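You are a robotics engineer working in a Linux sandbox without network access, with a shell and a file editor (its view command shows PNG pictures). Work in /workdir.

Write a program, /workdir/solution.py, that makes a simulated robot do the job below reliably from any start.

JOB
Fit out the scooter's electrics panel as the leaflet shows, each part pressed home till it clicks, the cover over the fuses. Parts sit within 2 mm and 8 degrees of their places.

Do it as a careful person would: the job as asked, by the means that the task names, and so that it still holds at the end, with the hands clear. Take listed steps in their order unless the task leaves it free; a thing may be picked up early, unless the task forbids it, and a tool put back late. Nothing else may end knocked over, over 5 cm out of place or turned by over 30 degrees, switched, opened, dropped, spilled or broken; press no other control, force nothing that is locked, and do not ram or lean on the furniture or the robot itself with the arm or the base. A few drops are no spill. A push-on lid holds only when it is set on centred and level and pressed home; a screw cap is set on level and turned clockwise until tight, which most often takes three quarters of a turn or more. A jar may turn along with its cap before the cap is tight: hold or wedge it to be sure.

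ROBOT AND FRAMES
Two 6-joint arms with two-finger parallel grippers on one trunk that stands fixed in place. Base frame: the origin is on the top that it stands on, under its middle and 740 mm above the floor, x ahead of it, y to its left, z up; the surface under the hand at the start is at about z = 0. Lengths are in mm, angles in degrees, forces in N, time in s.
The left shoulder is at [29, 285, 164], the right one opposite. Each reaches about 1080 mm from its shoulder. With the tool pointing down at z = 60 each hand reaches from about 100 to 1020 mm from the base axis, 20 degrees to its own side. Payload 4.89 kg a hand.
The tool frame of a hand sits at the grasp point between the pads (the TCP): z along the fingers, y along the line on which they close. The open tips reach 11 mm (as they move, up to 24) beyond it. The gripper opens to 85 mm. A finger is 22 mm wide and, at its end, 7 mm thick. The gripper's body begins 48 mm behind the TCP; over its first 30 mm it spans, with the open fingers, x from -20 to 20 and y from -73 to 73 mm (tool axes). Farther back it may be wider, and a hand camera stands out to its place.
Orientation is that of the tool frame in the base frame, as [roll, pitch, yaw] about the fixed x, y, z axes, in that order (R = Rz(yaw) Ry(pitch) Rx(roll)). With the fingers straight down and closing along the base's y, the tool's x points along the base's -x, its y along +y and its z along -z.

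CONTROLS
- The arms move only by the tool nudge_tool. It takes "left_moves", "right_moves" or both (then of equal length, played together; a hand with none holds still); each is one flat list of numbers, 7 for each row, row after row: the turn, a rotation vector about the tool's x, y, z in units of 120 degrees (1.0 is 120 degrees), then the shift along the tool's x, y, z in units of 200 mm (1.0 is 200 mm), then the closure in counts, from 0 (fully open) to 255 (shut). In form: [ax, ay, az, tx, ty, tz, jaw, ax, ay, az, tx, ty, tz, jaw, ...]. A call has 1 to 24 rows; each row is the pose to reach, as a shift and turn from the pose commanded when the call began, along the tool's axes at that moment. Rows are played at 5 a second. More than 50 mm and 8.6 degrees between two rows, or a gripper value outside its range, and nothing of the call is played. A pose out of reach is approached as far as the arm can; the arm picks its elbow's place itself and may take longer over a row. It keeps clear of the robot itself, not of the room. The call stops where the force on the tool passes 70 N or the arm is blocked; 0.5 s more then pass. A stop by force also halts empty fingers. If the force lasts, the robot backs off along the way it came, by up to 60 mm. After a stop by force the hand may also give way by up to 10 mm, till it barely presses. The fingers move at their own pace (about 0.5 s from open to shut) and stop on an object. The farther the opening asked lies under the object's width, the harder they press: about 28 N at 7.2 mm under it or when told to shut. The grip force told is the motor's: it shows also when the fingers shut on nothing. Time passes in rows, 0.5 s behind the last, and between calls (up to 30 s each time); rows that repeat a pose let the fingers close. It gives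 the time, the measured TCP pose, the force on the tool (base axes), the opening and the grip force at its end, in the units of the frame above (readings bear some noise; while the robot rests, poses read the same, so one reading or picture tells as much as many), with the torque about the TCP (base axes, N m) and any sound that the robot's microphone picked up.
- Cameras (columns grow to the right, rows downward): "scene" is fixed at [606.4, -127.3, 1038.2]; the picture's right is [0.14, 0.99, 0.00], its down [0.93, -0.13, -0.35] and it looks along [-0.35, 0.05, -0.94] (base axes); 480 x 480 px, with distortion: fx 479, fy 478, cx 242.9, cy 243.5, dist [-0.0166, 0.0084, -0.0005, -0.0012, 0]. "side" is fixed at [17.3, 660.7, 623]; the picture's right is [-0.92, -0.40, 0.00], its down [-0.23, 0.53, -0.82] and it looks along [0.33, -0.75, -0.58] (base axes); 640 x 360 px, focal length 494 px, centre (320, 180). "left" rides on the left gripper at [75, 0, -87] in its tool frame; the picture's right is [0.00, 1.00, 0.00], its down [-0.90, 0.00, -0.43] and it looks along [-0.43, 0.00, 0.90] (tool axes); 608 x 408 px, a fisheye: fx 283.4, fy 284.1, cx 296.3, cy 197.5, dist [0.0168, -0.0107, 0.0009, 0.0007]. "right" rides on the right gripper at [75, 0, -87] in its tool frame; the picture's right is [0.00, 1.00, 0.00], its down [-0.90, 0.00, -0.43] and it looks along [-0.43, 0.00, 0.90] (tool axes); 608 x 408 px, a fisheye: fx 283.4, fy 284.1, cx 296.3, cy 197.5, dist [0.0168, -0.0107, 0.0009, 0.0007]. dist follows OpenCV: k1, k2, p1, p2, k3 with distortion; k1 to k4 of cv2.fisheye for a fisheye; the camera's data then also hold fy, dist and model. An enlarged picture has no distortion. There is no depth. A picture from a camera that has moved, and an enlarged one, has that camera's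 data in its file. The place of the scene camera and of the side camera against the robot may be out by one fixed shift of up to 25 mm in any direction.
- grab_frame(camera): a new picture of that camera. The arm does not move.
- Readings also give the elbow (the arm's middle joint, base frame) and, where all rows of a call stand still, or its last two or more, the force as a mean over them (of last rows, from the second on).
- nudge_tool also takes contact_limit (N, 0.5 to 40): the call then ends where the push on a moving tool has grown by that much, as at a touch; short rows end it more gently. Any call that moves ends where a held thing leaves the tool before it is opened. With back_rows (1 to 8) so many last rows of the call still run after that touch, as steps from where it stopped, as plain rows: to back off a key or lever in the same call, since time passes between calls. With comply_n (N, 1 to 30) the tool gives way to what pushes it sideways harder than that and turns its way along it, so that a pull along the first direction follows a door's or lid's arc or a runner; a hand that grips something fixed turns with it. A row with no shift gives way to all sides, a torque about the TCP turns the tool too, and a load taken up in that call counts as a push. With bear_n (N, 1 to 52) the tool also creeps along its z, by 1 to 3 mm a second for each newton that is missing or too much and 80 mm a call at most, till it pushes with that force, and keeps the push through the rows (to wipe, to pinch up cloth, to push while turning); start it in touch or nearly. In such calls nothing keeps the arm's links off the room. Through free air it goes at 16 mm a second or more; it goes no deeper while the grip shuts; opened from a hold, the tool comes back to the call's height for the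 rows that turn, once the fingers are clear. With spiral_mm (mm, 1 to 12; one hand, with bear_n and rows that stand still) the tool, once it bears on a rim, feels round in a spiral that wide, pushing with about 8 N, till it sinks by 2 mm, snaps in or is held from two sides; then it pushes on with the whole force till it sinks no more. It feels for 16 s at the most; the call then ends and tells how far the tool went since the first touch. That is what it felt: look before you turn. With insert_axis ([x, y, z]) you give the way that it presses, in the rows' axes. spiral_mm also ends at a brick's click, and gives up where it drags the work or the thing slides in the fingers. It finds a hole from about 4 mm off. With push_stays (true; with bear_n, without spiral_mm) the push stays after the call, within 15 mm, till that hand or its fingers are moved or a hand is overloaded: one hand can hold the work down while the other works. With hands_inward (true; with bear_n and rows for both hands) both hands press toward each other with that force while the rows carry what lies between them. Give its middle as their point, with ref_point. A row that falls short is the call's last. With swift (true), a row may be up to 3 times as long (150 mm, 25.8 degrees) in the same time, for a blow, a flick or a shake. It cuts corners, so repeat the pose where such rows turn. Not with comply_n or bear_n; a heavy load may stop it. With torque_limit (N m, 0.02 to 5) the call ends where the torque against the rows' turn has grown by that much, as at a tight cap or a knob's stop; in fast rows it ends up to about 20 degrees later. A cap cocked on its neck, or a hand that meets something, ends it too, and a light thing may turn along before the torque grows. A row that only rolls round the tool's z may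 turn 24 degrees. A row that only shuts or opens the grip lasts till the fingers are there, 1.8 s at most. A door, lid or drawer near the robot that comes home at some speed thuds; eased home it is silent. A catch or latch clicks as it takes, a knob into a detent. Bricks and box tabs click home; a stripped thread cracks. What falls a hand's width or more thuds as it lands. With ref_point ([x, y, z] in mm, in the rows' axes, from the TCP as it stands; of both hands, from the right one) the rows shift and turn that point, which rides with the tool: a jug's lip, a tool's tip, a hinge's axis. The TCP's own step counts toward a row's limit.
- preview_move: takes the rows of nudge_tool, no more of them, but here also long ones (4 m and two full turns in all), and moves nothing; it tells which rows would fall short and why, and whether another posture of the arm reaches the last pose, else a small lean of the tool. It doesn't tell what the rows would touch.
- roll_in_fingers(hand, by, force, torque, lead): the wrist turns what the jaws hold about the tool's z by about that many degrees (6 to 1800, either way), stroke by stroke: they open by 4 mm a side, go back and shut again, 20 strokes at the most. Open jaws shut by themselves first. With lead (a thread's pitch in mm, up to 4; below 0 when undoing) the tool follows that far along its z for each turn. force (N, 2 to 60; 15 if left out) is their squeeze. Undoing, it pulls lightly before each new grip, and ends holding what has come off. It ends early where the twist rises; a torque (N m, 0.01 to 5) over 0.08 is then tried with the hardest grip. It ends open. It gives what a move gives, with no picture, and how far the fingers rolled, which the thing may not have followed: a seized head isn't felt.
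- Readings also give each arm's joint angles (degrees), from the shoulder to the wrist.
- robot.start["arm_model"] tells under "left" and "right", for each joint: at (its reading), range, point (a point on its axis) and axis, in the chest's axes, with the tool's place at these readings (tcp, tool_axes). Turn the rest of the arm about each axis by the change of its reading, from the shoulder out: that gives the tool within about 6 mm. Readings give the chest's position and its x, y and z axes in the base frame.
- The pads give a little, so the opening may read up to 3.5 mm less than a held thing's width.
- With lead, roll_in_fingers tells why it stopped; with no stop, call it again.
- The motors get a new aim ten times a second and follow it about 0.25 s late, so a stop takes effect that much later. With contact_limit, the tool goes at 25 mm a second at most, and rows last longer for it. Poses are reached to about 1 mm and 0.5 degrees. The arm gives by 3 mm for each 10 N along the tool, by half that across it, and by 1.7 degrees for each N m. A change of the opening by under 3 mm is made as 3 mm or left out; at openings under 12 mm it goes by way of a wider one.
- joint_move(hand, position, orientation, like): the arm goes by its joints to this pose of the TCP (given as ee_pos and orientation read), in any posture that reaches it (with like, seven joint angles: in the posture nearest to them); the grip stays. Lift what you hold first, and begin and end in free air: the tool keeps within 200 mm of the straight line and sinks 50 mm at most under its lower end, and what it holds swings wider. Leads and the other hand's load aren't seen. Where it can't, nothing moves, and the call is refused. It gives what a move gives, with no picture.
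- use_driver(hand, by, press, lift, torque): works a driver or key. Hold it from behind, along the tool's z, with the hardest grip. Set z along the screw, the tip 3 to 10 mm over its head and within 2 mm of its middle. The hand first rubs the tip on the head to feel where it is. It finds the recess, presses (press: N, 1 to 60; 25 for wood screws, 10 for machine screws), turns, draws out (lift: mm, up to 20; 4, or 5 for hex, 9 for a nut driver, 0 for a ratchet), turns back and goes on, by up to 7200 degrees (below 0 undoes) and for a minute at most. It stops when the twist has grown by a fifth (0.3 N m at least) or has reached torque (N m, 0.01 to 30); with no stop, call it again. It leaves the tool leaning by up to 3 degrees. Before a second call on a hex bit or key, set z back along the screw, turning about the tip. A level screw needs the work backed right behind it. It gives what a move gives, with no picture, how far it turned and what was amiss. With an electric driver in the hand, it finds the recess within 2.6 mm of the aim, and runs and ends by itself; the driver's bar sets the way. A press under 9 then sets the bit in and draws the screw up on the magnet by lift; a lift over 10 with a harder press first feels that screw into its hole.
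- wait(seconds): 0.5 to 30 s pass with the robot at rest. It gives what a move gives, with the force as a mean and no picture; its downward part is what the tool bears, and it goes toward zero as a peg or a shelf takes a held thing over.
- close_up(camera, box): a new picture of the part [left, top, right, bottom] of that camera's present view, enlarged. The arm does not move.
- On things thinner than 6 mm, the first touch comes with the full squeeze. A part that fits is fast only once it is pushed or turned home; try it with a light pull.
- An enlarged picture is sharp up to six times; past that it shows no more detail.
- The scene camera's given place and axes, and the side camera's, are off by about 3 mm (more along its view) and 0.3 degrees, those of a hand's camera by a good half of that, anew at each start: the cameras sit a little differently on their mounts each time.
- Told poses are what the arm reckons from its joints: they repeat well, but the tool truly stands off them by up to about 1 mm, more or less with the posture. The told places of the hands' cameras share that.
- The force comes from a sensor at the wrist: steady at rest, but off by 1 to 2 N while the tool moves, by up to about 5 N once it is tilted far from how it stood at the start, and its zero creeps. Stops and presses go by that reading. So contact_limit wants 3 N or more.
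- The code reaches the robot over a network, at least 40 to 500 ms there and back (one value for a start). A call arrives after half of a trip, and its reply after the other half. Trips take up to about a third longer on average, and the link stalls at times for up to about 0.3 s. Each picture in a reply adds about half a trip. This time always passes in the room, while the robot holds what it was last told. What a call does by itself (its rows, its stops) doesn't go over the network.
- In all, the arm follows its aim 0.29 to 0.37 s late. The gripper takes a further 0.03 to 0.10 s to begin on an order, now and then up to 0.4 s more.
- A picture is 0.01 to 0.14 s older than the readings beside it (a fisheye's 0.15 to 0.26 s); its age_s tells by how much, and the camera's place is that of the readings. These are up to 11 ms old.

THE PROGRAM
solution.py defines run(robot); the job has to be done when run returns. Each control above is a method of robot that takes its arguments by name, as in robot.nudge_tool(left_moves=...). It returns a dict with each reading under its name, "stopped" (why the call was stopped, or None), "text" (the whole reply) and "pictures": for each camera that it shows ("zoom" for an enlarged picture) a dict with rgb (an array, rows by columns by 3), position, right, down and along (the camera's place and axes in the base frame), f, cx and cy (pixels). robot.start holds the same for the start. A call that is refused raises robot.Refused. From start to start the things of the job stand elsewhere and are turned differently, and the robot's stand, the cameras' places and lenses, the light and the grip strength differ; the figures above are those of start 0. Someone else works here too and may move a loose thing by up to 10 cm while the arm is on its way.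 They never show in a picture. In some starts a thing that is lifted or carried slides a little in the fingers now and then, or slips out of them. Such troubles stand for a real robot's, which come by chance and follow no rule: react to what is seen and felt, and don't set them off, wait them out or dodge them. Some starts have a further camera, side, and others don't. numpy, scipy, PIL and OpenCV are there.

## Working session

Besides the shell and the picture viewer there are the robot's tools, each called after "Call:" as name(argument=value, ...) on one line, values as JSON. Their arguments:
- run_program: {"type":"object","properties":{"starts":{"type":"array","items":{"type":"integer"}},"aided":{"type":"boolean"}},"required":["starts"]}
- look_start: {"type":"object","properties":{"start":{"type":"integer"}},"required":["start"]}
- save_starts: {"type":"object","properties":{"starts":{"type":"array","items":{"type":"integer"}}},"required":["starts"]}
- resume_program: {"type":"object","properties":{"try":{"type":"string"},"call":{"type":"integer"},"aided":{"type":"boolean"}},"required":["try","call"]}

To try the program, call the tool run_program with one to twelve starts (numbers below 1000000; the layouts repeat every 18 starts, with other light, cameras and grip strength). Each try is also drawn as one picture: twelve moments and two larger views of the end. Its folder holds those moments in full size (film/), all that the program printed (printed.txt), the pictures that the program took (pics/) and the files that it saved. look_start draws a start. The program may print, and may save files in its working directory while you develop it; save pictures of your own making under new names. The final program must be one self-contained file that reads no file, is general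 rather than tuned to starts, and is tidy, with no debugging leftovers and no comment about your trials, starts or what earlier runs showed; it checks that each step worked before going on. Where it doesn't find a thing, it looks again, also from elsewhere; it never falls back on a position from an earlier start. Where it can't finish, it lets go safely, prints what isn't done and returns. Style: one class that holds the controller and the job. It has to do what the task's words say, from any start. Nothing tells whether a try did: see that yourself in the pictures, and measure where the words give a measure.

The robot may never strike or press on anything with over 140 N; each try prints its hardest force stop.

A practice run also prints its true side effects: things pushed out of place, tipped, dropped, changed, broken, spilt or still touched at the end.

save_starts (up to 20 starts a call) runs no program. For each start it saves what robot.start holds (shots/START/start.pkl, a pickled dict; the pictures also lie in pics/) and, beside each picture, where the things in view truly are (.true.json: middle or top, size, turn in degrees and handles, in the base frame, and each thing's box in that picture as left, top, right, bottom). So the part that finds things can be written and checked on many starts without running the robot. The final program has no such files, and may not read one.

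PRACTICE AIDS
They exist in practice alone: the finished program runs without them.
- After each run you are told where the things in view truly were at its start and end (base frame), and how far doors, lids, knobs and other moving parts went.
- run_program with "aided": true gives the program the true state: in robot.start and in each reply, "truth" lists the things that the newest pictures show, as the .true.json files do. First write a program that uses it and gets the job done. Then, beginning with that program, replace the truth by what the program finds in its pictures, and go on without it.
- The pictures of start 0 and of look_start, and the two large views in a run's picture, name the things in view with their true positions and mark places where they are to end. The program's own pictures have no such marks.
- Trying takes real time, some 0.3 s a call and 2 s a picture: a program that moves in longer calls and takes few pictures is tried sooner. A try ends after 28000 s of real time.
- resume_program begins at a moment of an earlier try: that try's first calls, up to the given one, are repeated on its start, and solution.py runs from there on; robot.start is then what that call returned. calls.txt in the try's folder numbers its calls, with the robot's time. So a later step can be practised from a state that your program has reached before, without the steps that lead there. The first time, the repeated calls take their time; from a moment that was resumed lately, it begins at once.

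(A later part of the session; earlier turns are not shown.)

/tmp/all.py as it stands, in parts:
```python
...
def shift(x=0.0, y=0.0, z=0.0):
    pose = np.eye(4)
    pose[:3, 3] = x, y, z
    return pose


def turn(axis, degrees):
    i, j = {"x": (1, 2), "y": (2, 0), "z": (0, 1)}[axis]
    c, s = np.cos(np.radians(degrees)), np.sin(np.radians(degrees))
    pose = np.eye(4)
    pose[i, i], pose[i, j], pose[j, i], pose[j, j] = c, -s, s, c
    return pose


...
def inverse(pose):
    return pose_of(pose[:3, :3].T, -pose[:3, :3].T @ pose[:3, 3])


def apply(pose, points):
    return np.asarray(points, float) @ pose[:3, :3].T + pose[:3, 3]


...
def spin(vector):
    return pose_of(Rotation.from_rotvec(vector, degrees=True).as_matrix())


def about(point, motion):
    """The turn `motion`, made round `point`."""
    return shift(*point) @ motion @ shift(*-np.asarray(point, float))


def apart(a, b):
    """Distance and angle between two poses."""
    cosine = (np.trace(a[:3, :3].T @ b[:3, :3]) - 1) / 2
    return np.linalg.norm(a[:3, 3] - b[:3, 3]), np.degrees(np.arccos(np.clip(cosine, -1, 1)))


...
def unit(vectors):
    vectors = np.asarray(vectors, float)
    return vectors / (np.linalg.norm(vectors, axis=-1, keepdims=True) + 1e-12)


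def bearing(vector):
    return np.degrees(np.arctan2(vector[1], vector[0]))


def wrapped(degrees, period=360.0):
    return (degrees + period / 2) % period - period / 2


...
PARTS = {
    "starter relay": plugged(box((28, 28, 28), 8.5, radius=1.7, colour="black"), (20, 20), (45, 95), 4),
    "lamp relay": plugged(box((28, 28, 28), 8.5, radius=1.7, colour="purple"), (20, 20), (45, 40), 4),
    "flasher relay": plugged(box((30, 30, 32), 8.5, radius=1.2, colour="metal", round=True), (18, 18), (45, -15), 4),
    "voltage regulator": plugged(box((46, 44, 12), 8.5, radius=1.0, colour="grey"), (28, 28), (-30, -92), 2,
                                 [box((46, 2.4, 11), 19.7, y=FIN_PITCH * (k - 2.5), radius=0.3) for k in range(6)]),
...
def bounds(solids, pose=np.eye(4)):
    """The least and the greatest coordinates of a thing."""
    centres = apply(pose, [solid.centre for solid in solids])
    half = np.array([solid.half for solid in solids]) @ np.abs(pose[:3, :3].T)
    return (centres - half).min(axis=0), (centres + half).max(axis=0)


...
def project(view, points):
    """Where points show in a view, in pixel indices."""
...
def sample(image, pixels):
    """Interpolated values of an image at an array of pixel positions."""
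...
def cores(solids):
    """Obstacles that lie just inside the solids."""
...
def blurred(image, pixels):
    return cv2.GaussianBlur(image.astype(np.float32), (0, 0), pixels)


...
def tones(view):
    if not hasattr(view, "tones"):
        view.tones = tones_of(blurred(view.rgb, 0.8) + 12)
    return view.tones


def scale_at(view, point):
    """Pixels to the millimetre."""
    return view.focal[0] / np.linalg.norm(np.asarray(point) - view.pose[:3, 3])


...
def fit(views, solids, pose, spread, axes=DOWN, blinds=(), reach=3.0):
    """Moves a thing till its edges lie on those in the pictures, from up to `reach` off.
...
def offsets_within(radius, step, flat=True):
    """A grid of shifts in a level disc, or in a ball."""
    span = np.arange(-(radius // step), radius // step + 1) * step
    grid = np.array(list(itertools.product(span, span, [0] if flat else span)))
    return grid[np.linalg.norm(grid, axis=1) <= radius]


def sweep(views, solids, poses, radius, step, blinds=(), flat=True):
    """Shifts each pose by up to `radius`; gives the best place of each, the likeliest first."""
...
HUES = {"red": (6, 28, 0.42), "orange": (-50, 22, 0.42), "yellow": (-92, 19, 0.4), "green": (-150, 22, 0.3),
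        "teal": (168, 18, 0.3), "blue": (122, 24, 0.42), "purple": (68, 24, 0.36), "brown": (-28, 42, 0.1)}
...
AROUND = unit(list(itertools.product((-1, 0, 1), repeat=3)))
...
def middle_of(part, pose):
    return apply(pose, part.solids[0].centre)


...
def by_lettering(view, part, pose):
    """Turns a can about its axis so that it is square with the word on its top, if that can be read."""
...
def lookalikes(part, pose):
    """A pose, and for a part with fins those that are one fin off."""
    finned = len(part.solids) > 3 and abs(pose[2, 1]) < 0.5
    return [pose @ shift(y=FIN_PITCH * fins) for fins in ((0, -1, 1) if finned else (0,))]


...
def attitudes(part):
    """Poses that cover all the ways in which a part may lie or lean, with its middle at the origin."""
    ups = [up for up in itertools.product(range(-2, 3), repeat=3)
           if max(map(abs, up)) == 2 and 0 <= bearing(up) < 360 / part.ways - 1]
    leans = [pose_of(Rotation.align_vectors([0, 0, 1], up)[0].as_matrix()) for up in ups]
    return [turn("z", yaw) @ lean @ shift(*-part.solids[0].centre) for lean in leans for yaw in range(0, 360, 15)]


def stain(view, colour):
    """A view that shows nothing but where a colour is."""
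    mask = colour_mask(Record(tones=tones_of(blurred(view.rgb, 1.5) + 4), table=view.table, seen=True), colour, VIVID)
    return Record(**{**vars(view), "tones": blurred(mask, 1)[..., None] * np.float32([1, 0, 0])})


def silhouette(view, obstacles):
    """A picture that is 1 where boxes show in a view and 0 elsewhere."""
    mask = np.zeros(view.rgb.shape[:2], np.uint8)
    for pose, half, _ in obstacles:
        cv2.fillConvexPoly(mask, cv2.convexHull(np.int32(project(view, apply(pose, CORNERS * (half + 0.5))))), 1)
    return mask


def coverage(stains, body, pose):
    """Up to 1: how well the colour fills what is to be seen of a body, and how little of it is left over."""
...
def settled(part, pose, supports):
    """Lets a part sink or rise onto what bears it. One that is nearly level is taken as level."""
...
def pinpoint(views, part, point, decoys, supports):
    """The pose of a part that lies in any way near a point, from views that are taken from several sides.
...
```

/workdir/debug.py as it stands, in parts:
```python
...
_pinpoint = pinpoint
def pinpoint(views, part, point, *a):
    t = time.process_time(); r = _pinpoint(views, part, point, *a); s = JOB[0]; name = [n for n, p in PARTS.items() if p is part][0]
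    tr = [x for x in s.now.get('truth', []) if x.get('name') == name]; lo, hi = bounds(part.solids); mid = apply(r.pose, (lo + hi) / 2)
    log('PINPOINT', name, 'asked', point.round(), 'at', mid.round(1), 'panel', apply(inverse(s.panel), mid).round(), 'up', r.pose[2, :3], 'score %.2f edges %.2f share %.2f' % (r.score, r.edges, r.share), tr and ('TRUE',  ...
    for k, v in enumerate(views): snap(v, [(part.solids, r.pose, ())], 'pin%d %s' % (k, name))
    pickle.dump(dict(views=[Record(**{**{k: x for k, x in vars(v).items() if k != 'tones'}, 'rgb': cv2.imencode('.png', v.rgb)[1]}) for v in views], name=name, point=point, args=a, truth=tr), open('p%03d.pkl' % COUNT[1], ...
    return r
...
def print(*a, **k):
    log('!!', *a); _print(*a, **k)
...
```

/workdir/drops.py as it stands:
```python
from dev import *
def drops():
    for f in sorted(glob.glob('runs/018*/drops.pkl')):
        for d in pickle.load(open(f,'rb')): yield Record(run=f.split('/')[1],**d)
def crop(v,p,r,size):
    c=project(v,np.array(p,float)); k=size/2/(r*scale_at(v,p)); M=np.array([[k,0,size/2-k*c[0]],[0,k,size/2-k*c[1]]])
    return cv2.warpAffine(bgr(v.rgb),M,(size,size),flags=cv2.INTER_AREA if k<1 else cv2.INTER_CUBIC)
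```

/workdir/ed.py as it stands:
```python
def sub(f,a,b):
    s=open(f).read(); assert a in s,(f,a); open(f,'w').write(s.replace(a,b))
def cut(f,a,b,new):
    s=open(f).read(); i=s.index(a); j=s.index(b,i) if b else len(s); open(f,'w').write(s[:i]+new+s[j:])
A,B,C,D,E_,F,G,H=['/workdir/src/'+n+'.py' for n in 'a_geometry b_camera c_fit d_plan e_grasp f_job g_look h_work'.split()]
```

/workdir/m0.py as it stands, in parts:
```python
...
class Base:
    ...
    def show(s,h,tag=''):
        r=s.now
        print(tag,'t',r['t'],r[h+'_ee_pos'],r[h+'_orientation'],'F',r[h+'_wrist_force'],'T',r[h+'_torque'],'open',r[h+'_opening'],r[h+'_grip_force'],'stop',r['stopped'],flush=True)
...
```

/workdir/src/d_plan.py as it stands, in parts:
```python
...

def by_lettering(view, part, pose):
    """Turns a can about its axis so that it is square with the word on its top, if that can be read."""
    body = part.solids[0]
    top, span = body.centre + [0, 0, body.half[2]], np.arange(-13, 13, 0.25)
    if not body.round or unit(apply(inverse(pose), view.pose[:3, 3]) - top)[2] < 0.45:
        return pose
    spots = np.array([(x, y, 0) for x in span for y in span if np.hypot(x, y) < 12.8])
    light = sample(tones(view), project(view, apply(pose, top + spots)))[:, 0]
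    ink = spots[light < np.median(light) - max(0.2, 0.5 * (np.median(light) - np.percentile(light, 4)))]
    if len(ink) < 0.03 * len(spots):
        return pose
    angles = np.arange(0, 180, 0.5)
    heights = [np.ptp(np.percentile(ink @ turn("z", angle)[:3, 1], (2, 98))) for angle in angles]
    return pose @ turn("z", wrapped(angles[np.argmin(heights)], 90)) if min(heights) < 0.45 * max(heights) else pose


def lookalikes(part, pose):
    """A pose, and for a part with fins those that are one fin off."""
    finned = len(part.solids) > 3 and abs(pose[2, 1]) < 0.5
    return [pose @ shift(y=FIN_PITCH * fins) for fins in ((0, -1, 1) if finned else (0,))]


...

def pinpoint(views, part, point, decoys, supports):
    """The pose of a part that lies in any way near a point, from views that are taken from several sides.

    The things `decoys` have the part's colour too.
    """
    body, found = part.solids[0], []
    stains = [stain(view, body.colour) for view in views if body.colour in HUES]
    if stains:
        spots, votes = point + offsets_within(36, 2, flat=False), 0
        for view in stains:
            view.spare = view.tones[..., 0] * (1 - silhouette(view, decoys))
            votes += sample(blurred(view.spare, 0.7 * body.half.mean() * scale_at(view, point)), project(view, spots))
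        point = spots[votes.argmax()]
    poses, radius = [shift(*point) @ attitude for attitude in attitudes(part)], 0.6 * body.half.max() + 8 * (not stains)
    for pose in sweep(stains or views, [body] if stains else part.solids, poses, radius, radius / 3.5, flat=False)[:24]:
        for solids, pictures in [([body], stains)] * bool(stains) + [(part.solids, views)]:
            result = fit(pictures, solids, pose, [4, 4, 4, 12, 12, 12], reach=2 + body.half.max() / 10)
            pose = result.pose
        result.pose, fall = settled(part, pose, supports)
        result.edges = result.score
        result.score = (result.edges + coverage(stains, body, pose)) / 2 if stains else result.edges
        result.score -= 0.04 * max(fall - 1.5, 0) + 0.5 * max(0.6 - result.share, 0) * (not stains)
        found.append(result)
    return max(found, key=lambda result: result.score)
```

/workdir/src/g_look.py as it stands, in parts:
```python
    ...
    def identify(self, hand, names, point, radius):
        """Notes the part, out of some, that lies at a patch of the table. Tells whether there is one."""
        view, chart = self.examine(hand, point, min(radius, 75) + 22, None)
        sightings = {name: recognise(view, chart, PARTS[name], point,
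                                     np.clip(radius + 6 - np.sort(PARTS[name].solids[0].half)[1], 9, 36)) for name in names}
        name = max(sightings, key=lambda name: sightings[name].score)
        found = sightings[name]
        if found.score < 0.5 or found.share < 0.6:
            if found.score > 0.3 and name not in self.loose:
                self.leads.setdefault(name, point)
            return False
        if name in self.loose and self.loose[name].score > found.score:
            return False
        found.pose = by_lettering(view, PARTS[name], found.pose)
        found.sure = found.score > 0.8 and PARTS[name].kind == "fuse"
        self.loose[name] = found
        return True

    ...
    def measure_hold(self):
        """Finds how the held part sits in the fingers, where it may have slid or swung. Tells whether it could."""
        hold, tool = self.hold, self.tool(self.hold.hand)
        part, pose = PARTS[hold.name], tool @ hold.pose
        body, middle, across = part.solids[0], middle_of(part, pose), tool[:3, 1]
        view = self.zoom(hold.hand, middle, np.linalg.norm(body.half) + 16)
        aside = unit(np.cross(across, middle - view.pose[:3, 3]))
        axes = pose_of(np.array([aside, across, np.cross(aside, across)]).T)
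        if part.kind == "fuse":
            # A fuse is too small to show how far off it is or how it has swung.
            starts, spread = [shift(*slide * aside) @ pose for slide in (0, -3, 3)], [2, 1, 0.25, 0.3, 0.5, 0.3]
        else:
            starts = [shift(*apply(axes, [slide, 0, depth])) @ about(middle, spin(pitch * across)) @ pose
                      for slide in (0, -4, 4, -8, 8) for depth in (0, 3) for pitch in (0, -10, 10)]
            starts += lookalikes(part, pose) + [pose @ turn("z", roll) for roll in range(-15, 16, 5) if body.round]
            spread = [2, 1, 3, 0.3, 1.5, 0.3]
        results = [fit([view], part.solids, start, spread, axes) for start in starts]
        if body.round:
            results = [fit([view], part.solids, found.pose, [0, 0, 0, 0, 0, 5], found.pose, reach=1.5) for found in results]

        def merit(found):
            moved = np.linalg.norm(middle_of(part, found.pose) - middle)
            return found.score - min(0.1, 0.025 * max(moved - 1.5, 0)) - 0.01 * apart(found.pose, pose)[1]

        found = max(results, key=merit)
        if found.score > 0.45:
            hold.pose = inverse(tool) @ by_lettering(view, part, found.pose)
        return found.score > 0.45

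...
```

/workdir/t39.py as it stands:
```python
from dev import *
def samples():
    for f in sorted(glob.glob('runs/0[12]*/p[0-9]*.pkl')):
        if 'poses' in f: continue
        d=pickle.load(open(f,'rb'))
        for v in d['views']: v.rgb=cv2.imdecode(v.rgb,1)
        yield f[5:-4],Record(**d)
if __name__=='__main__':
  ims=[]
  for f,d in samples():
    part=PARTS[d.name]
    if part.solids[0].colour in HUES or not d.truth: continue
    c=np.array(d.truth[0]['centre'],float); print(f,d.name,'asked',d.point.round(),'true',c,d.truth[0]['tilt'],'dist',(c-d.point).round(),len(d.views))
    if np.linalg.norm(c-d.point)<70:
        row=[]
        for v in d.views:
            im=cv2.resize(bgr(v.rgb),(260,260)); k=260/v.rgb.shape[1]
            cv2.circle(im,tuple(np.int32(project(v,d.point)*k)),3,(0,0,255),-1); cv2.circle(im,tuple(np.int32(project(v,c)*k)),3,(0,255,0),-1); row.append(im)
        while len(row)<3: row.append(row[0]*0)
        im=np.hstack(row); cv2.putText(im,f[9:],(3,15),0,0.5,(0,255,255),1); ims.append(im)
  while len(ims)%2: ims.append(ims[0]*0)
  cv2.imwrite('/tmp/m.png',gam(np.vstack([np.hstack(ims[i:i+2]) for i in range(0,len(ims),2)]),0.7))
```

```bash
cd /workdir && export OMP_NUM_THREADS=1 && cp -r src src_v3 && cat t22.py && python - <<'EOF'
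from ed import *
cut(D,'def pinpoint(',None,'''def pinpoint(views, part, point, decoys, supports):
    """The pose of a part that lies in any way near a point, from views that are taken from several sides.

    The things `decoys` have the part's colour too.
    """
    body = part.solids[0]
    size, stains = body.half.max(), [stain(view, body.colour) for view in views if body.colour in HUES]

    def polished(pose, reach):
        result = fit(views, part.solids, pose, [4, 4, 4, 12, 12, 12], reach=reach)
        result.pose, fall = settled(part, result.pose, supports)
        result.edges = result.score
        result.score = (result.edges + coverage(stains, body, result.pose)) / 2 if stains else result.edges
        result.score -= 0.04 * max(fall - 1.5, 0) + 0.5 * max(0.6 - result.share, 0) * (not stains)
        return result

    if stains:
        spots, votes = point + offsets_within(36, 2, flat=False), 0
        for view in stains:
            view.spare = view.tones[..., 0] * (1 - silhouette(view, decoys))
            votes += sample(blurred(view.spare, 0.7 * body.half.mean() * scale_at(view, point)), project(view, spots))
        poses = [shift(*spots[votes.argmax()]) @ attitude for attitude in attitudes(part)]
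        poses = [fit(stains, [body], pose, [4, 4, 4, 12, 12, 12], reach=2 + size / 10).pose
                 for pose in sweep(stains, [body], poses, 0.6 * size, size / 6, flat=False)[:24]]
    else:
        poses = [shift(*point[:2], max(point[2], 25)) @ attitude for attitude in attitudes(part)]
        poses = sweep(views, part.solids, poses, min(42, 1.8 * size), min(7, 2.3 + size / 6), flat=False)[:24]
    found, radius = [polished(pose, 2 + size / 10) for pose in poses], min(12, size / 2)
    for _ in range(2):
        for result in sorted(found, key=lambda result: -result.score)[:4]:
            poses = [about(middle_of(part, result.pose), spin(7 * way)) @ result.pose for way in AROUND]
            found += [polished(pose, 2 + size / 20)
                      for pose in sweep(views, part.solids, poses, radius, radius / 4.8, flat=False)[:3]]
    return max(found, key=lambda result: result.score)
''')
cut(D,'def by_lettering(','def lookalikes(','''def squared(view, part, pose):
    """Turns a can about its axis so that it is square with its plug, or with the word on its top, as they show."""
    body = part.solids[0]
    if not body.round:
        return pose
    blinds = [(pose @ place, half, -1.0) for place, half, _ in cores([body])]
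    plug = max((fit([view], part.solids[1:], pose @ turn("z", roll), [0.4, 0.4, 0.4, 0, 0, 2.5], pose, blinds, reach=1)
                for roll in range(-45, 45, 5)), key=lambda found: found.score)
    if plug.score > 0.65 and plug.share > 0.25:
        return pose @ turn("z", bearing((inverse(pose) @ plug.pose)[:2, 0]))
    top, span = body.centre + [0, 0, body.half[2]], np.arange(-13, 13, 0.25)
    spots = np.array([(x, y, 0) for x in span for y in span if np.hypot(x, y) < 12.8])
    light = sample(tones(view), project(view, apply(pose, top + spots)))[:, 0]
    ink = spots[light < np.median(light) - max(0.2, 0.5 * (np.median(light) - np.percentile(light, 4)))]
    if unit(apply(inverse(pose), view.pose[:3, 3]) - top)[2] < 0.45 or len(ink) < 0.03 * len(spots):
        return pose
    angles = np.arange(0, 180, 0.5)
    heights = [np.ptp(np.percentile(ink @ turn("z", angle)[:3, 1], (2, 98))) for angle in angles]
    return pose @ turn("z", wrapped(angles[np.argmin(heights)], 90)) if min(heights) < 0.45 * max(heights) else pose


''')
s=open(G).read().replace('by_lettering','squared'); open(G,'w').write(s)
sub(G,'''            starts += lookalikes(part, pose) + [pose @ turn("z", roll) for roll in range(-15, 16, 5) if body.round]
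            spread = [2, 1, 3, 0.3, 1.5, 0.3]
        results = [fit([view], part.solids, start, spread, axes) for start in starts]
        if body.round:
            results = [fit([view], part.solids, found.pose, [0, 0, 0, 0, 0, 5], found.pose, reach=1.5) for found in results]
''','''            starts += lookalikes(part, squared(view, part, pose))
            spread = [2, 1, 3, 0.3, 1.5, 0.3]
''')
sub(G,'''            return found.score - min(0.1, 0.025 * max(moved - 1.5, 0)) - 0.01 * apart(found.pose, pose)[1]

        found = max(results, key=merit)
''','''            swung = np.degrees(np.linalg.norm(np.cross(found.pose[:3, 2], pose[:3, 2])))
            turned = swung if body.round else apart(found.pose, pose)[1]
            return found.score - min(0.1, 0.025 * max(moved - 1.5, 0)) - 0.01 * turned

        found = max((fit([view], part.solids, start, spread, axes) for start in starts), key=merit)
''')
EOF
cat > t41.py <<'EOF'
from t39 import *
for i,(f,d) in enumerate(samples()):
    part=PARTS[d.name]
    if not d.truth or i%2!=int(sys.argv[1]): continue
    if d.name=='yellow fuse' and '200' in f and i%6>1: continue
    c=np.array(d.truth[0]['centre'],float)
    t=time.process_time(); r=pinpoint(d.views,part,d.point,*d.args); lo,hi=bounds(part.solids)
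    print(f[9:],d.name,'dist %.0f'%np.linalg.norm(c-d.point),'err',(apply(r.pose,(lo+hi)/2)-c).round(1),'tilt %.0f/%d'%(np.degrees(np.arccos(np.clip(r.pose[2,2],-1,1))),d.truth[0]['tilt']),'score %.2f share %.2f'%(r.score,r.share),'%.0fs'%(time.process_time()-t),flush=True)
EOF
python t41.py 0 > o1.txt & python t41.py 1 > o2.txt; wait; cat o1.txt o2.txt | sort -k2,3
```

```text
from drops import *
k=int(sys.argv[1]); sel=[int(a) for a in sys.argv[2].split(',')]
def supports(J,name): return stacked(TABLE+J.flat_things(name,-1.5,RIMS))
def old(J,name):
    S=TABLE+widened(placed(J.panel,PANEL_BULK[1:]+PANEL[:1]+SOCKETS)+placed(J.block,BLOCK),-1.5)
    for n,p in J.whereabouts().items():
        if n!=name: S+=widened(placed(p,hull_of(PARTS[n])),-1.5) if n in J.fitted else placed(p,hull_of(PARTS[n]))
    return stacked(S)
if __name__=='__main__':
  for i,d in enumerate(drops()):
    if i%2!=k: continue
    J=job(d.run,d.state); part=PARTS[d.name]; c=np.array(d.truth['centre']); t0=time.process_time()
    V=[vw(d.run,d.views[j]) for j in sel]; others=[t for t in J.flat_things(d.name) if np.linalg.norm(t[0][:2,3]-c[:2])<150+np.linalg.norm(t[1])]
    for v in V: v.blinds+=grown(others,-3); v.table=J.table_tones[v.hand]
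    col=part.solids[0].colour
    r=pinpoint(V,part,c+np.random.default_rng(i).normal(0,6,3),placed(J.panel,[l for l in LABELS if l.colour==col]),supports(J,d.name))
    lo,hi=bounds(part.solids,r.pose); mid=apply(r.pose,[0,0,9.75])
    print(i,d.name[:3],apply(inverse(J.panel),c).round(),'score %.2f edges %.2f share %.2f'%(r.score,r.edges,r.share),'err',(mid-c).round(1),'tilt %.0f/%s'%(np.degrees(np.arccos(r.pose[2,2])),d.truth['tilt']),'low %.1f/%s'%(lo[2],d.truth['foot_top_z'][0]),'%.0fs'%(time.process_time()-t0),flush=True)
    pickle.dump(r,open('/tmp/pin%d.pkl'%i,'wb'))
    cv2.imwrite('/tmp/pin%02d.png'%i,np.hstack([draw(v,part.solids,r.pose,crop=22,size=130) for v in V]))
200/p816 blue fuse dist 2 err [0.2 0.6 0.4] tilt 180/180 score 0.71 share 1.00 6s
200/p835 blue fuse dist 3 err [-0.7  1.1  0.4] tilt 180/180 score 0.86 share 0.97 7s
201/p490 diode pack dist 5 err [1.  0.  0.8] tilt 103/103 score 0.56 share 1.00 9s
208/p110 flasher relay dist 203 err [186.9  81.8  24. ] tilt 25/90 score 0.23 share 0.55 8s
200/p1027 fuse cover dist 3 err [-0.1  0.7  0.2] tilt 180/180 score 0.72 share 1.00 24s
210/p714 fuse cover dist 44 err [-5.4  1.1 17.9] tilt 82/90 score 0.48 share 1.00 19s
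210/p720 fuse cover dist 29 err [-1.3 -0.7  0.3] tilt 90/90 score 0.52 share 0.99 19s
210/p726 fuse cover dist 60 err [29.3  4.4 61.5] tilt 100/90 score 0.50 share 0.89 20s
210/p734 fuse cover dist 11 err [-1.4 -0.3  0.2] tilt 90/90 score 0.54 share 0.99 17s
201/p587 green fuse dist 3 err [0.9 0.  0.4] tilt 90/90 score 0.86 share 1.00 6s
201/p650 green fuse dist 9 err [ 0.5  0.1 -0.4] tilt 90/90 score 0.88 share 1.00 5s
205/p591 green fuse dist 7 err [-0.6 -0.   0.2] tilt 90/90 score 0.85 share 1.00 5s
208/p303 green fuse dist 2 err [-0.2 -0.3  0.3] tilt 90/90 score 0.82 share 1.00 6s
210/p256 green fuse dist 10 err [ 0.4 -0.5 -0.3] tilt 90/90 score 0.79 share 1.00 6s
210/p177 ignition unit dist 12 err [-0.  -0.2  0.3] tilt 74/72 score 0.78 share 1.00 9s
214/p178 ignition unit dist 9 err [ 0.2 -0.8 -0.6] tilt 43/42 score 0.66 share 0.90 8s
210/p522 orange fuse dist 7 err [-0.6 -0.4  0.6] tilt 180/180 score 0.80 share 0.97 6s
210/p545 orange fuse dist 13 err [-0.1 -0.4  0.3] tilt 90/90 score 0.84 share 1.00 6s
210/p561 orange fuse dist 6 err [ 0.6 -0.5  0.2] tilt 90/90 score 0.81 share 1.00 6s
210/p577 orange fuse dist 3 err [-0.3 -0.4  0.2] tilt 90/90 score 0.75 share 1.00 6s
210/p594 orange fuse dist 5 err [ 0.1 -0.4  0.4] tilt 90/90 score 0.82 share 1.00 6s
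210/p631 orange fuse dist 8 err [-0.6 -0.5  0.3] tilt 90/90 score 0.81 share 1.00 6s
200/p952 red fuse dist 7 err [-0.2  0.6  0.8] tilt 72/72 score 0.81 share 1.00 6s
208/p520 red fuse dist 8 err [-0.3 -0.6  0.2] tilt 90/90 score 0.91 share 0.99 6s
208/p536 red fuse dist 8 err [ 0.3 -0.5  0.3] tilt 90/90 score 0.86 share 1.00 6s
214/p397 red fuse dist 5 err [ 1.8  0.1 -0.7] tilt 90/90 score 0.78 share 1.00 6s
201/p078 starter relay dist 11 err [0.7 0.5 0.7] tilt 90/90 score 0.54 share 1.00 9s
200/p142 voltage regulator dist 40 err [ 0.3 -0.1  0.1] tilt 0/0 score 0.47 share 1.00 52s
200/p151 voltage regulator dist 204 err [118.3 200.9  19.7] tilt 156/0 score 0.10 share 0.85 40s
200/p158 voltage regulator dist 159 err [106.6 145.   -5.2] tilt 90/0 score 0.13 share 0.46 40s
205/p191 voltage regulator dist 69 err [ 10.5 -28.7 -25. ] tilt 111/18 score 0.16 share 0.55 46s
205/p198 voltage regulator dist 168 err [  8.3 130.2 -11.7] tilt 147/18 score 0.18 share 0.92 47s
205/p204 voltage regulator dist 91 err [  4.7 122.4 -31.8] tilt 99/18 score 0.16 share 0.42 46s
205/p212 voltage regulator dist 166 err [ 94.3 175.5 -20.2] tilt 90/18 score 0.12 share 0.65 35s
205/p220 voltage regulator dist 129 err [107.  106.4  -9.4] tilt 153/18 score 0.12 share 0.67 39s
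205/p226 voltage regulator dist 31 err [0.2 0.3 0.9] tilt 18/18 score 0.60 share 1.00 47s
205/p234 voltage regulator dist 110 err [107.7 -23.  -12.7] tilt 180/18 score 0.25 share 0.93 47s
205/p252 voltage regulator dist 108 err [ 98.1 -22.5 -32.2] tilt 82/18 score 0.18 share 0.34 39s
205/p261 voltage regulator dist 40 err [0.8 0.  1. ] tilt 19/18 score 0.58 share 0.99 49s
205/p293 voltage regulator dist 433 err [284.3 273.6 -42.4] tilt 152/18 score 0.45 share 0.05 25s
208/p166 voltage regulator dist 12 err [-0.  -1.1  1.2] tilt 15/15 score 0.57 share 1.00 51s
200/p517 yellow fuse dist 2 err [0.2 0.4 0.3] tilt 90/90 score 0.86 share 1.00 7s
200/p531 yellow fuse dist 3 err [0.1 1.1 0.4] tilt 90/90 score 0.87 share 1.00 6s
200/p612 yellow fuse dist 1 err [-0.3  1.2  0.2] tilt 90/90 score 0.86 share 1.00 6s
200/p626 yellow fuse dist 1 err [-0.8  0.5  0.3] tilt 90/90 score 0.87 share 1.00 6s
200/p718 yellow fuse dist 3 err [0.3 0.3 0.4] tilt 90/90 score 0.85 share 1.00 6s
201/p715 yellow fuse dist 3 err [-0.2 -0.6  0.2] tilt 90/90 score 0.87 share 1.00 6s
201/p734 yellow fuse dist 3 err [0.1 0.4 0.2] tilt 90/90 score 0.82 share 1.00 6s
201/p751 yellow fuse dist 7 err [-0.5  0.4  0.4] tilt 180/180 score 0.87 share 1.00 6s
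210/p359 yellow fuse dist 5 err [-0.5 -0.1 -0.5] tilt 120/119 score 0.86 share 1.00 6s
```

```bash
cd /workdir && wc -l src/* debug.py && cat build.sh && cat src/a_geometry.py
```

```text
   330 src/a_geometry.py
    41 src/b_camera.py
   198 src/c_fit.py
   330 src/d_plan.py
   145 src/e_grasp.py
   327 src/f_job.py
   299 src/g_look.py
   223 src/h_work.py
   123 debug.py
  2016 total
#!/bin/bash
cd /workdir; cat src/[a-h]_*.py > solution.py; [ "$1" = final ] || cat debug.py >> solution.py; python -m py_compile solution.py && wc -l solution.py
"""Fits out the scooter's electrics panel. Lengths are in mm, angles in degrees, poses are 4x4 matrices."""
import contextlib
import functools
import itertools
from types import SimpleNamespace as Record

import cv2
import numpy as np
from scipy.sparse.csgraph import dijkstra
from scipy.spatial.transform import Rotation

# ---------------------------------------------------------------- poses


def shift(x=0.0, y=0.0, z=0.0):
    pose = np.eye(4)
    pose[:3, 3] = x, y, z
    return pose


def turn(axis, degrees):
    i, j = {"x": (1, 2), "y": (2, 0), "z": (0, 1)}[axis]
    c, s = np.cos(np.radians(degrees)), np.sin(np.radians(degrees))
    pose = np.eye(4)
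    pose[i, i], pose[i, j], pose[j, i], pose[j, j] = c, -s, s, c
    return pose


def pose_of(rotation, position=(0, 0, 0)):
    pose = np.eye(4)
    pose[:3, :3], pose[:3, 3] = np.asarray(rotation)[:3, :3], position
    return pose


def inverse(pose):
    return pose_of(pose[:3, :3].T, -pose[:3, :3].T @ pose[:3, 3])


def apply(pose, points):
    return np.asarray(points, float) @ pose[:3, :3].T + pose[:3, 3]


def rotation_vector(pose):
    return Rotation.from_matrix(pose[:3, :3]).as_rotvec(degrees=True)


def spin(vector):
    return pose_of(Rotation.from_rotvec(vector, degrees=True).as_matrix())


def about(point, motion):
    """The turn `motion`, made round `point`."""
    return shift(*point) @ motion @ shift(*-np.asarray(point, float))


def apart(a, b):
    """Distance and angle between two poses."""
    cosine = (np.trace(a[:3, :3].T @ b[:3, :3]) - 1) / 2
    return np.linalg.norm(a[:3, 3] - b[:3, 3]), np.degrees(np.arccos(np.clip(cosine, -1, 1)))


def between(a, b, share):
    pose = a @ spin(rotation_vector(inverse(a) @ b) * share)
    pose[:3, 3] = a[:3, 3] + share * (b[:3, 3] - a[:3, 3])
    return pose


def unit(vectors):
    vectors = np.asarray(vectors, float)
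    return vectors / (np.linalg.norm(vectors, axis=-1, keepdims=True) + 1e-12)


def bearing(vector):
    return np.degrees(np.arctan2(vector[1], vector[0]))


def wrapped(degrees, period=360.0):
    return (degrees + period / 2) % period - period / 2


# ---------------------------------------------------------------- the things

CORNERS = np.array(list(itertools.product((-1, 1), repeat=3)))


def box(size, bottom=0.0, x=0.0, y=0.0, radius=0.0, colour=None, round=False, hollow=False):
    """An upright box (or cylinder) with rounded edges, in the frame of the thing that it belongs to."""
    half = np.array(size, float) / 2
    return Record(centre=np.array([x, y, bottom + half[2]]), half=half, radius=radius, colour=colour, round=round,
                  hollow=hollow)


def plugged(body, plug, seat, ways, fins=()):
    return Record(kind="unit", solids=[body, box((*plug, 8.5), radius=0.5, colour="black"), *fins], socket=plug,
                  seat=seat, ways=ways)


def fuse(colour, y):
    blades = [box((5.1, 0.8, 6.5), x=x) for x in (-4.6, 4.6)]
    return Record(kind="fuse", solids=[box((19.1, 5.2, 13), 6.5, radius=0.7, colour=colour), *blades],
                  socket=(19.1, 5.2), seat=(-35, y), ways=2)


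FIN_PITCH = 8.28
# The parts in the leaflet's order. A part's frame lies under its middle and has the panel's axes once it is fitted;
# `seat` is its place on the panel and `ways` tells in how many turns it fits there.
PARTS = {
    "starter relay": plugged(box((28, 28, 28), 8.5, radius=1.7, colour="black"), (20, 20), (45, 95), 4),
    "lamp relay": plugged(box((28, 28, 28), 8.5, radius=1.7, colour="purple"), (20, 20), (45, 40), 4),
    "flasher relay": plugged(box((30, 30, 32), 8.5, radius=1.2, colour="metal", round=True), (18, 18), (45, -15), 4),
    "voltage regulator": plugged(box((46, 44, 12), 8.5, radius=1.0, colour="grey"), (28, 28), (-30, -92), 2,
                                 [box((46, 2.4, 11), 19.7, y=FIN_PITCH * (k - 2.5), radius=0.3) for k in range(6)]),
    "ignition unit": plugged(box((40, 56, 22), 8.5, radius=1.9, colour="teal"), (24, 40), (45, -85), 2),
    "diode pack": plugged(box((16, 22, 20), 8.5, radius=1.6, colour="white"), (10, 16), (-35, -35), 2),
    "green fuse": fuse("green", -1),
    "yellow fuse": fuse("yellow", 23),
    "blue fuse": fuse("blue", 47),
    "red fuse": fuse("red", 71),
    "orange fuse": fuse("orange", 95),
    "fuse cover": Record(kind="cover", solids=[box((33, 115, 24), radius=0.5, colour="black"), box((28, 110, 0))],
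                         socket=None, seat=(-35, 47), ways=2),
}
LETTERING = box((18, 54, 0), 24)
PANEL_TOP, SOCKET_DEPTH = 24.6, 8.0
SOCKETS = [box((part.socket[0] + 6.8, part.socket[1] + 6.8, SOCKET_DEPTH), PANEL_TOP, *part.seat, hollow=True)
           for part in PARTS.values() if part.socket]
LABELS = [box((9, 18, 0), PANEL_TOP + 0.2, -66, part.seat[1], colour=part.solids[0].colour)
          for part in PARTS.values() if part.kind == "fuse"]
RIMS = [box(np.where(axis, 3.4, 2 * socket.half), PANEL_TOP, *(socket.centre + side * axis * (socket.half - 1.7))[:2])
        for socket in SOCKETS for axis in np.eye(3)[:2] for side in (-1, 1)]
PINS = [box((4.1, 1.3, 0), PANEL_TOP + 0.3, *np.add(part.seat, np.multiply(part.socket, quarter)))
        for part in PARTS.values() if part.kind == "unit" for quarter in itertools.product((-0.25, 0.25), repeat=2)]
PANEL = [box((153, 255, PANEL_TOP), x=2.5, radius=2.6), *SOCKETS, *LABELS, *PINS]
PANEL_FACE = box((153, 255, 0), PANEL_TOP, x=2.5)
PANEL_BULK = [box((153, 255, PANEL_TOP - 10), 10, x=2.5), box((120, 307, 10), x=1), box((80, 42, 24), x=37, y=148)]
BLOCK = [box((44, 160, 4.8), radius=0.5, colour="brown")] + [box((29.8, 15.6, 6.2), 4.8, y=32.1 * k) for k in range(-2, 3)]
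SHEET = box((2, 420, 303))
SHEET_LEAN = turn("y", 29.2)


def placed(pose, solids):
    """Obstacles (pose of the middle, half size, radius) for solids of a thing at `pose`."""
    return [(pose @ shift(*solid.centre), solid.half, 0.0) for solid in solids]


def hull_of(part):
    """A part's body with its fins, and its plug or blades."""
    body, (_, top) = part.solids[0], bounds(part.solids)
    bottom = body.centre[2] - body.half[2]
    return [box((*2 * body.half[:2], top[2] - bottom), bottom), *part.solids[1:3 if part.kind == "fuse" else 2]]


def leaflet_obstacles(pose):
    """`pose` lies in the middle of the sheet's lower edge, with x pointing away from its reader."""
    return [(pose @ SHEET_LEAN @ shift(5, 0, 152), np.array([8.0, 220, 156]), 0.0),
            (pose @ shift(140, 0, 70), np.array([55.0, 220, 70]), 0.0)]


TABLE = [(shift(400, 0, -50), np.array([1000.0, 1000, 50]), 0.2)]
POST = [(shift(0, 0, 10), np.array([0.0, 0, 20]), 50.0), (shift(-15, 0, 87), np.array([90.0, 27, 11]), 0.0),
        (shift(0, 0, 90) @ turn("y", -13) @ shift(0, 0, 400), np.array([0.0, 0, 400]), 22.0)]


def bounds(solids, pose=np.eye(4)):
    """The least and the greatest coordinates of a thing."""
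    centres = apply(pose, [solid.centre for solid in solids])
    half = np.array([solid.half for solid in solids]) @ np.abs(pose[:3, :3].T)
    return (centres - half).min(axis=0), (centres + half).max(axis=0)


def grown(obstacles, margin):
    return [(pose, half, radius + margin) for pose, half, radius in obstacles]


def widened(obstacles, margin):
    """Upright obstacles with a margin at their sides alone, since a part may have to be taken off their tops."""
    return [(pose, half + [margin, margin, 0], radius + 0.2) for pose, half, radius in obstacles]


def stacked(obstacles):
    poses, half, radius = (np.array(column) for column in zip(*obstacles))
    return Record(poses=poses, half=half, radius=radius)


def ball_gaps(balls, stack):
    """The distance of each of the stacked obstacles from each of the balls (rows of x, y, z, radius)."""
    over = np.abs((balls[:, :3] - stack.poses[:, None, :3, 3]) @ stack.poses[:, :3, :3]) - stack.half[:, None]
    gaps = np.linalg.norm(np.maximum(over, 0), axis=2) + np.minimum(over.max(axis=2), 0)
    return gaps - balls[:, 3] - stack.radius[:, None]


def box_gaps(pose, solids, stack):
    """The gap from each of the stacked obstacles to the nearest solid of a thing.

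    It is taken along the best separating axis, or from the solids' corners where the obstacle is round.
    """
    local = inverse(pose) @ stack.poses
    theirs = local[:, :3, :3].transpose(0, 2, 1)
    ours = np.broadcast_to(np.eye(3), theirs.shape)
    axes = unit(np.hstack([ours, theirs, np.cross(ours[:, :, None], theirs[:, None]).reshape(-1, 9, 3) + 1e-6]))
    centres, half = np.array([solid.centre for solid in solids]), np.array([solid.half for solid in solids])
    gaps = (np.abs(axes @ (local[:, :3, 3:] - centres.T)) - np.abs(axes) @ half.T
            - np.abs(axes @ local[:, :3, :3]) @ stack.half[:, :, None]).max(axis=1).min(axis=1) - stack.radius
    blunt = stack.radius > 25
    if blunt.any():
        corners = apply(pose, (centres[:, None] + half[:, None] * CORNERS).reshape(-1, 3))
        round_ones = Record(poses=stack.poses[blunt], half=stack.half[blunt], radius=stack.radius[blunt])
        gaps[blunt] = ball_gaps(np.pad(corners, ((0, 0), (0, 1))), round_ones).min(axis=1)
    return gaps


def lattice(solid, spacing):
    """Points on the surface of a solid's box."""
    axes = [np.linspace(-half, half, int(np.ceil(2 * half / spacing)) + 1) for half in solid.half]
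    points = np.array(list(itertools.product(*axes)))
    return points[(np.abs(points) > solid.half - 1e-6).any(axis=1)] + solid.centre


# ---------------------------------------------------------------- the arms

SIDE = {"left": 1, "right": -1}
DOWN = pose_of(np.diag([-1.0, 1.0, -1.0]))
CAMERA = np.array([75.0, 0.0, -87.0])
UPPER_ARM, FOREARM, WRIST_ASIDE, WRIST_AHEAD, HAND = 425.0, 392.0, 134.0, 100.0, 242.0
PAD_WIDTH, PAD_THICKNESS, PAD_LENGTH, OPEN = 22.0, 6.6, 37.5, 85.0


def tip_reach(opening):
    """How far the finger tips lie beyond the TCP."""
    return np.sqrt(57.5 ** 2 - (opening / 2 - 5.65) ** 2) - 33.0


def finger_solids(opening):
    """Boxes round the pads, their holders and the links, in the tool frame."""
    tip, solids = tip_reach(opening), []
    for side in (-1, 1):
        inner = side * opening / 2
        solids += [box((PAD_WIDTH, PAD_THICKNESS, PAD_LENGTH), tip - PAD_LENGTH, y=inner + side * PAD_THICKNESS / 2),
                   box((15, 7, 36), tip - 42.5, y=inner + side * 10),
                   box((30, 34, 22), tip - 61, y=inner + side * 17)]
    return solids


def hand_blinds(tool, opening):
    """What a hand hides from its own camera."""
    return placed(tool, finger_solids(opening) + [box((40, 146, 45), -93)])


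@functools.cache
def finger_sweep(width, slack):
    """The room that the fingers take from a hold on `width` till they are `slack` wider."""
    return finger_solids(width) + finger_solids(width + slack)


def hand_balls(tool, opening):
    """Balls that cover the hand behind its fingers, with its camera."""
    reach = 46 + opening / 8
    balls = [(0, y, z, 20) for y in np.linspace(-reach, reach, 7) for z in (-62, -80)]
    balls += [(0, 0, z, 39) for z in np.arange(-112, -245, -22)] + [(0, 0, -HAND - 25, 45)]
    balls += [(81, y, -99, 20) for y in (-5, 5)] + [(52, 0, -116, 12)]
    balls = np.array(balls + [(-44, y, z, 16) for y in (-6, 6) for z in (-87, -108)], float)
    return np.column_stack([apply(tool, balls[:, :3]), balls[:, 3]])


def arm_frames(arm, joints):
    """The frames of shoulder, elbow, wrist and tool for six joint angles."""
    side = arm.side
    shoulder = shift(*arm.shoulder) @ turn("z", -side * joints[0]) @ turn("y", joints[1])
    elbow = shoulder @ shift(z=UPPER_ARM) @ turn("y", joints[2])
    wrist = elbow @ shift(z=FOREARM) @ turn("y", -joints[3])
    tool = (wrist @ shift(WRIST_AHEAD, -side * WRIST_ASIDE) @ turn("x", side * (joints[4] - 90))
            @ turn("z", side * joints[5]) @ DOWN @ shift(z=HAND))
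    return shoulder, elbow, wrist, tool


def arm_joints(arm, tool, spare=5.0):
    """The elbow-up joint angles that reach a tool pose, or None."""
    centre = apply(tool, [0, 0, -HAND]) - arm.shoulder
    radius = np.hypot(*centre[:2])
    if radius < WRIST_ASIDE + 40:
        return None
    heading = bearing(centre) + arm.side * np.degrees(np.arcsin(WRIST_ASIDE / radius))
    rest = turn("z", -heading) @ tool @ DOWN
    pitch = np.degrees(np.arctan2(rest[0, 2], rest[2, 2]))
    roll = -np.degrees(np.arcsin(np.clip(rest[1, 2], -1, 1)))
    twist = np.degrees(np.arctan2(rest[1, 0], rest[1, 1]))
    ahead = np.sqrt(radius ** 2 - WRIST_ASIDE ** 2) - WRIST_AHEAD * np.cos(np.radians(pitch))
    up = centre[2] + WRIST_AHEAD * np.sin(np.radians(pitch))
    cosine = (ahead ** 2 + up ** 2 - UPPER_ARM ** 2 - FOREARM ** 2) / (2 * UPPER_ARM * FOREARM)
    if abs(cosine) > 0.93:
        return None
    bend = np.arccos(cosine)
    lean = np.degrees(np.arctan2(ahead, up) - np.arctan2(FOREARM * np.sin(bend), UPPER_ARM + FOREARM * cosine))
    joints = np.array([-arm.side * heading, lean, np.degrees(bend), lean + np.degrees(bend) - pitch,
                       90 + arm.side * roll, arm.side * twist])
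    if (joints < arm.limits[:, 0] + spare).any() or (joints > arm.limits[:, 1] - spare).any():
        return None
    return joints


def arm_balls(arm, joints):
    """Balls that cover the forearm and the wrist."""
    _, elbow, wrist, _ = arm_frames(arm, joints)
    aside = -arm.side
    forearm = apply(elbow, [(0, aside * 7, z) for z in np.linspace(0, FOREARM, 9)])
    housings = apply(wrist, [(0, aside * y, 0) for y in (-20, 30, 80, 134)]
                     + [(x, aside * WRIST_ASIDE, 0) for x in (-25, 50, 100)])
    return np.column_stack([np.vstack([forearm, housings]), [62] + [45] * 15])


def trunk_obstacles(arm, joints):
    """The base, shoulder and upper arm."""
    shoulder = arm_frames(arm, joints)[0]
    return [(shift(*arm.shoulder) @ shift(z=-85), np.array([0.0, 0, 80]), 72.0),
            (shoulder @ shift(y=-arm.side * 75), np.array([0.0, 85, 0]), 62.0),
            (shoulder @ shift(0, -arm.side * 138, UPPER_ARM / 2), np.array([0.0, 0, UPPER_ARM / 2]), 56.0)]


def limb_obstacles(arm, joints):
    """The forearm, wrist and hand."""
    _, elbow, wrist, tool = arm_frames(arm, joints)
    return [(elbow @ shift(z=FOREARM / 2), np.array([0.0, 0, FOREARM / 2]), 60.0),
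            (wrist @ shift(40, -arm.side * 60), np.array([60.0, 75, 0]), 50.0),
            (tool @ shift(20, 0, -130), np.array([50.0, 40, 120]), 35.0)]


def arm_of(start, hand):
    model = start["arm_model"][hand]
    return Record(side=SIDE[hand], shoulder=np.add(model["point"][0], start["chest position"]),
                  limits=np.delete(np.array(model["range"], float), 2, axis=0))
```

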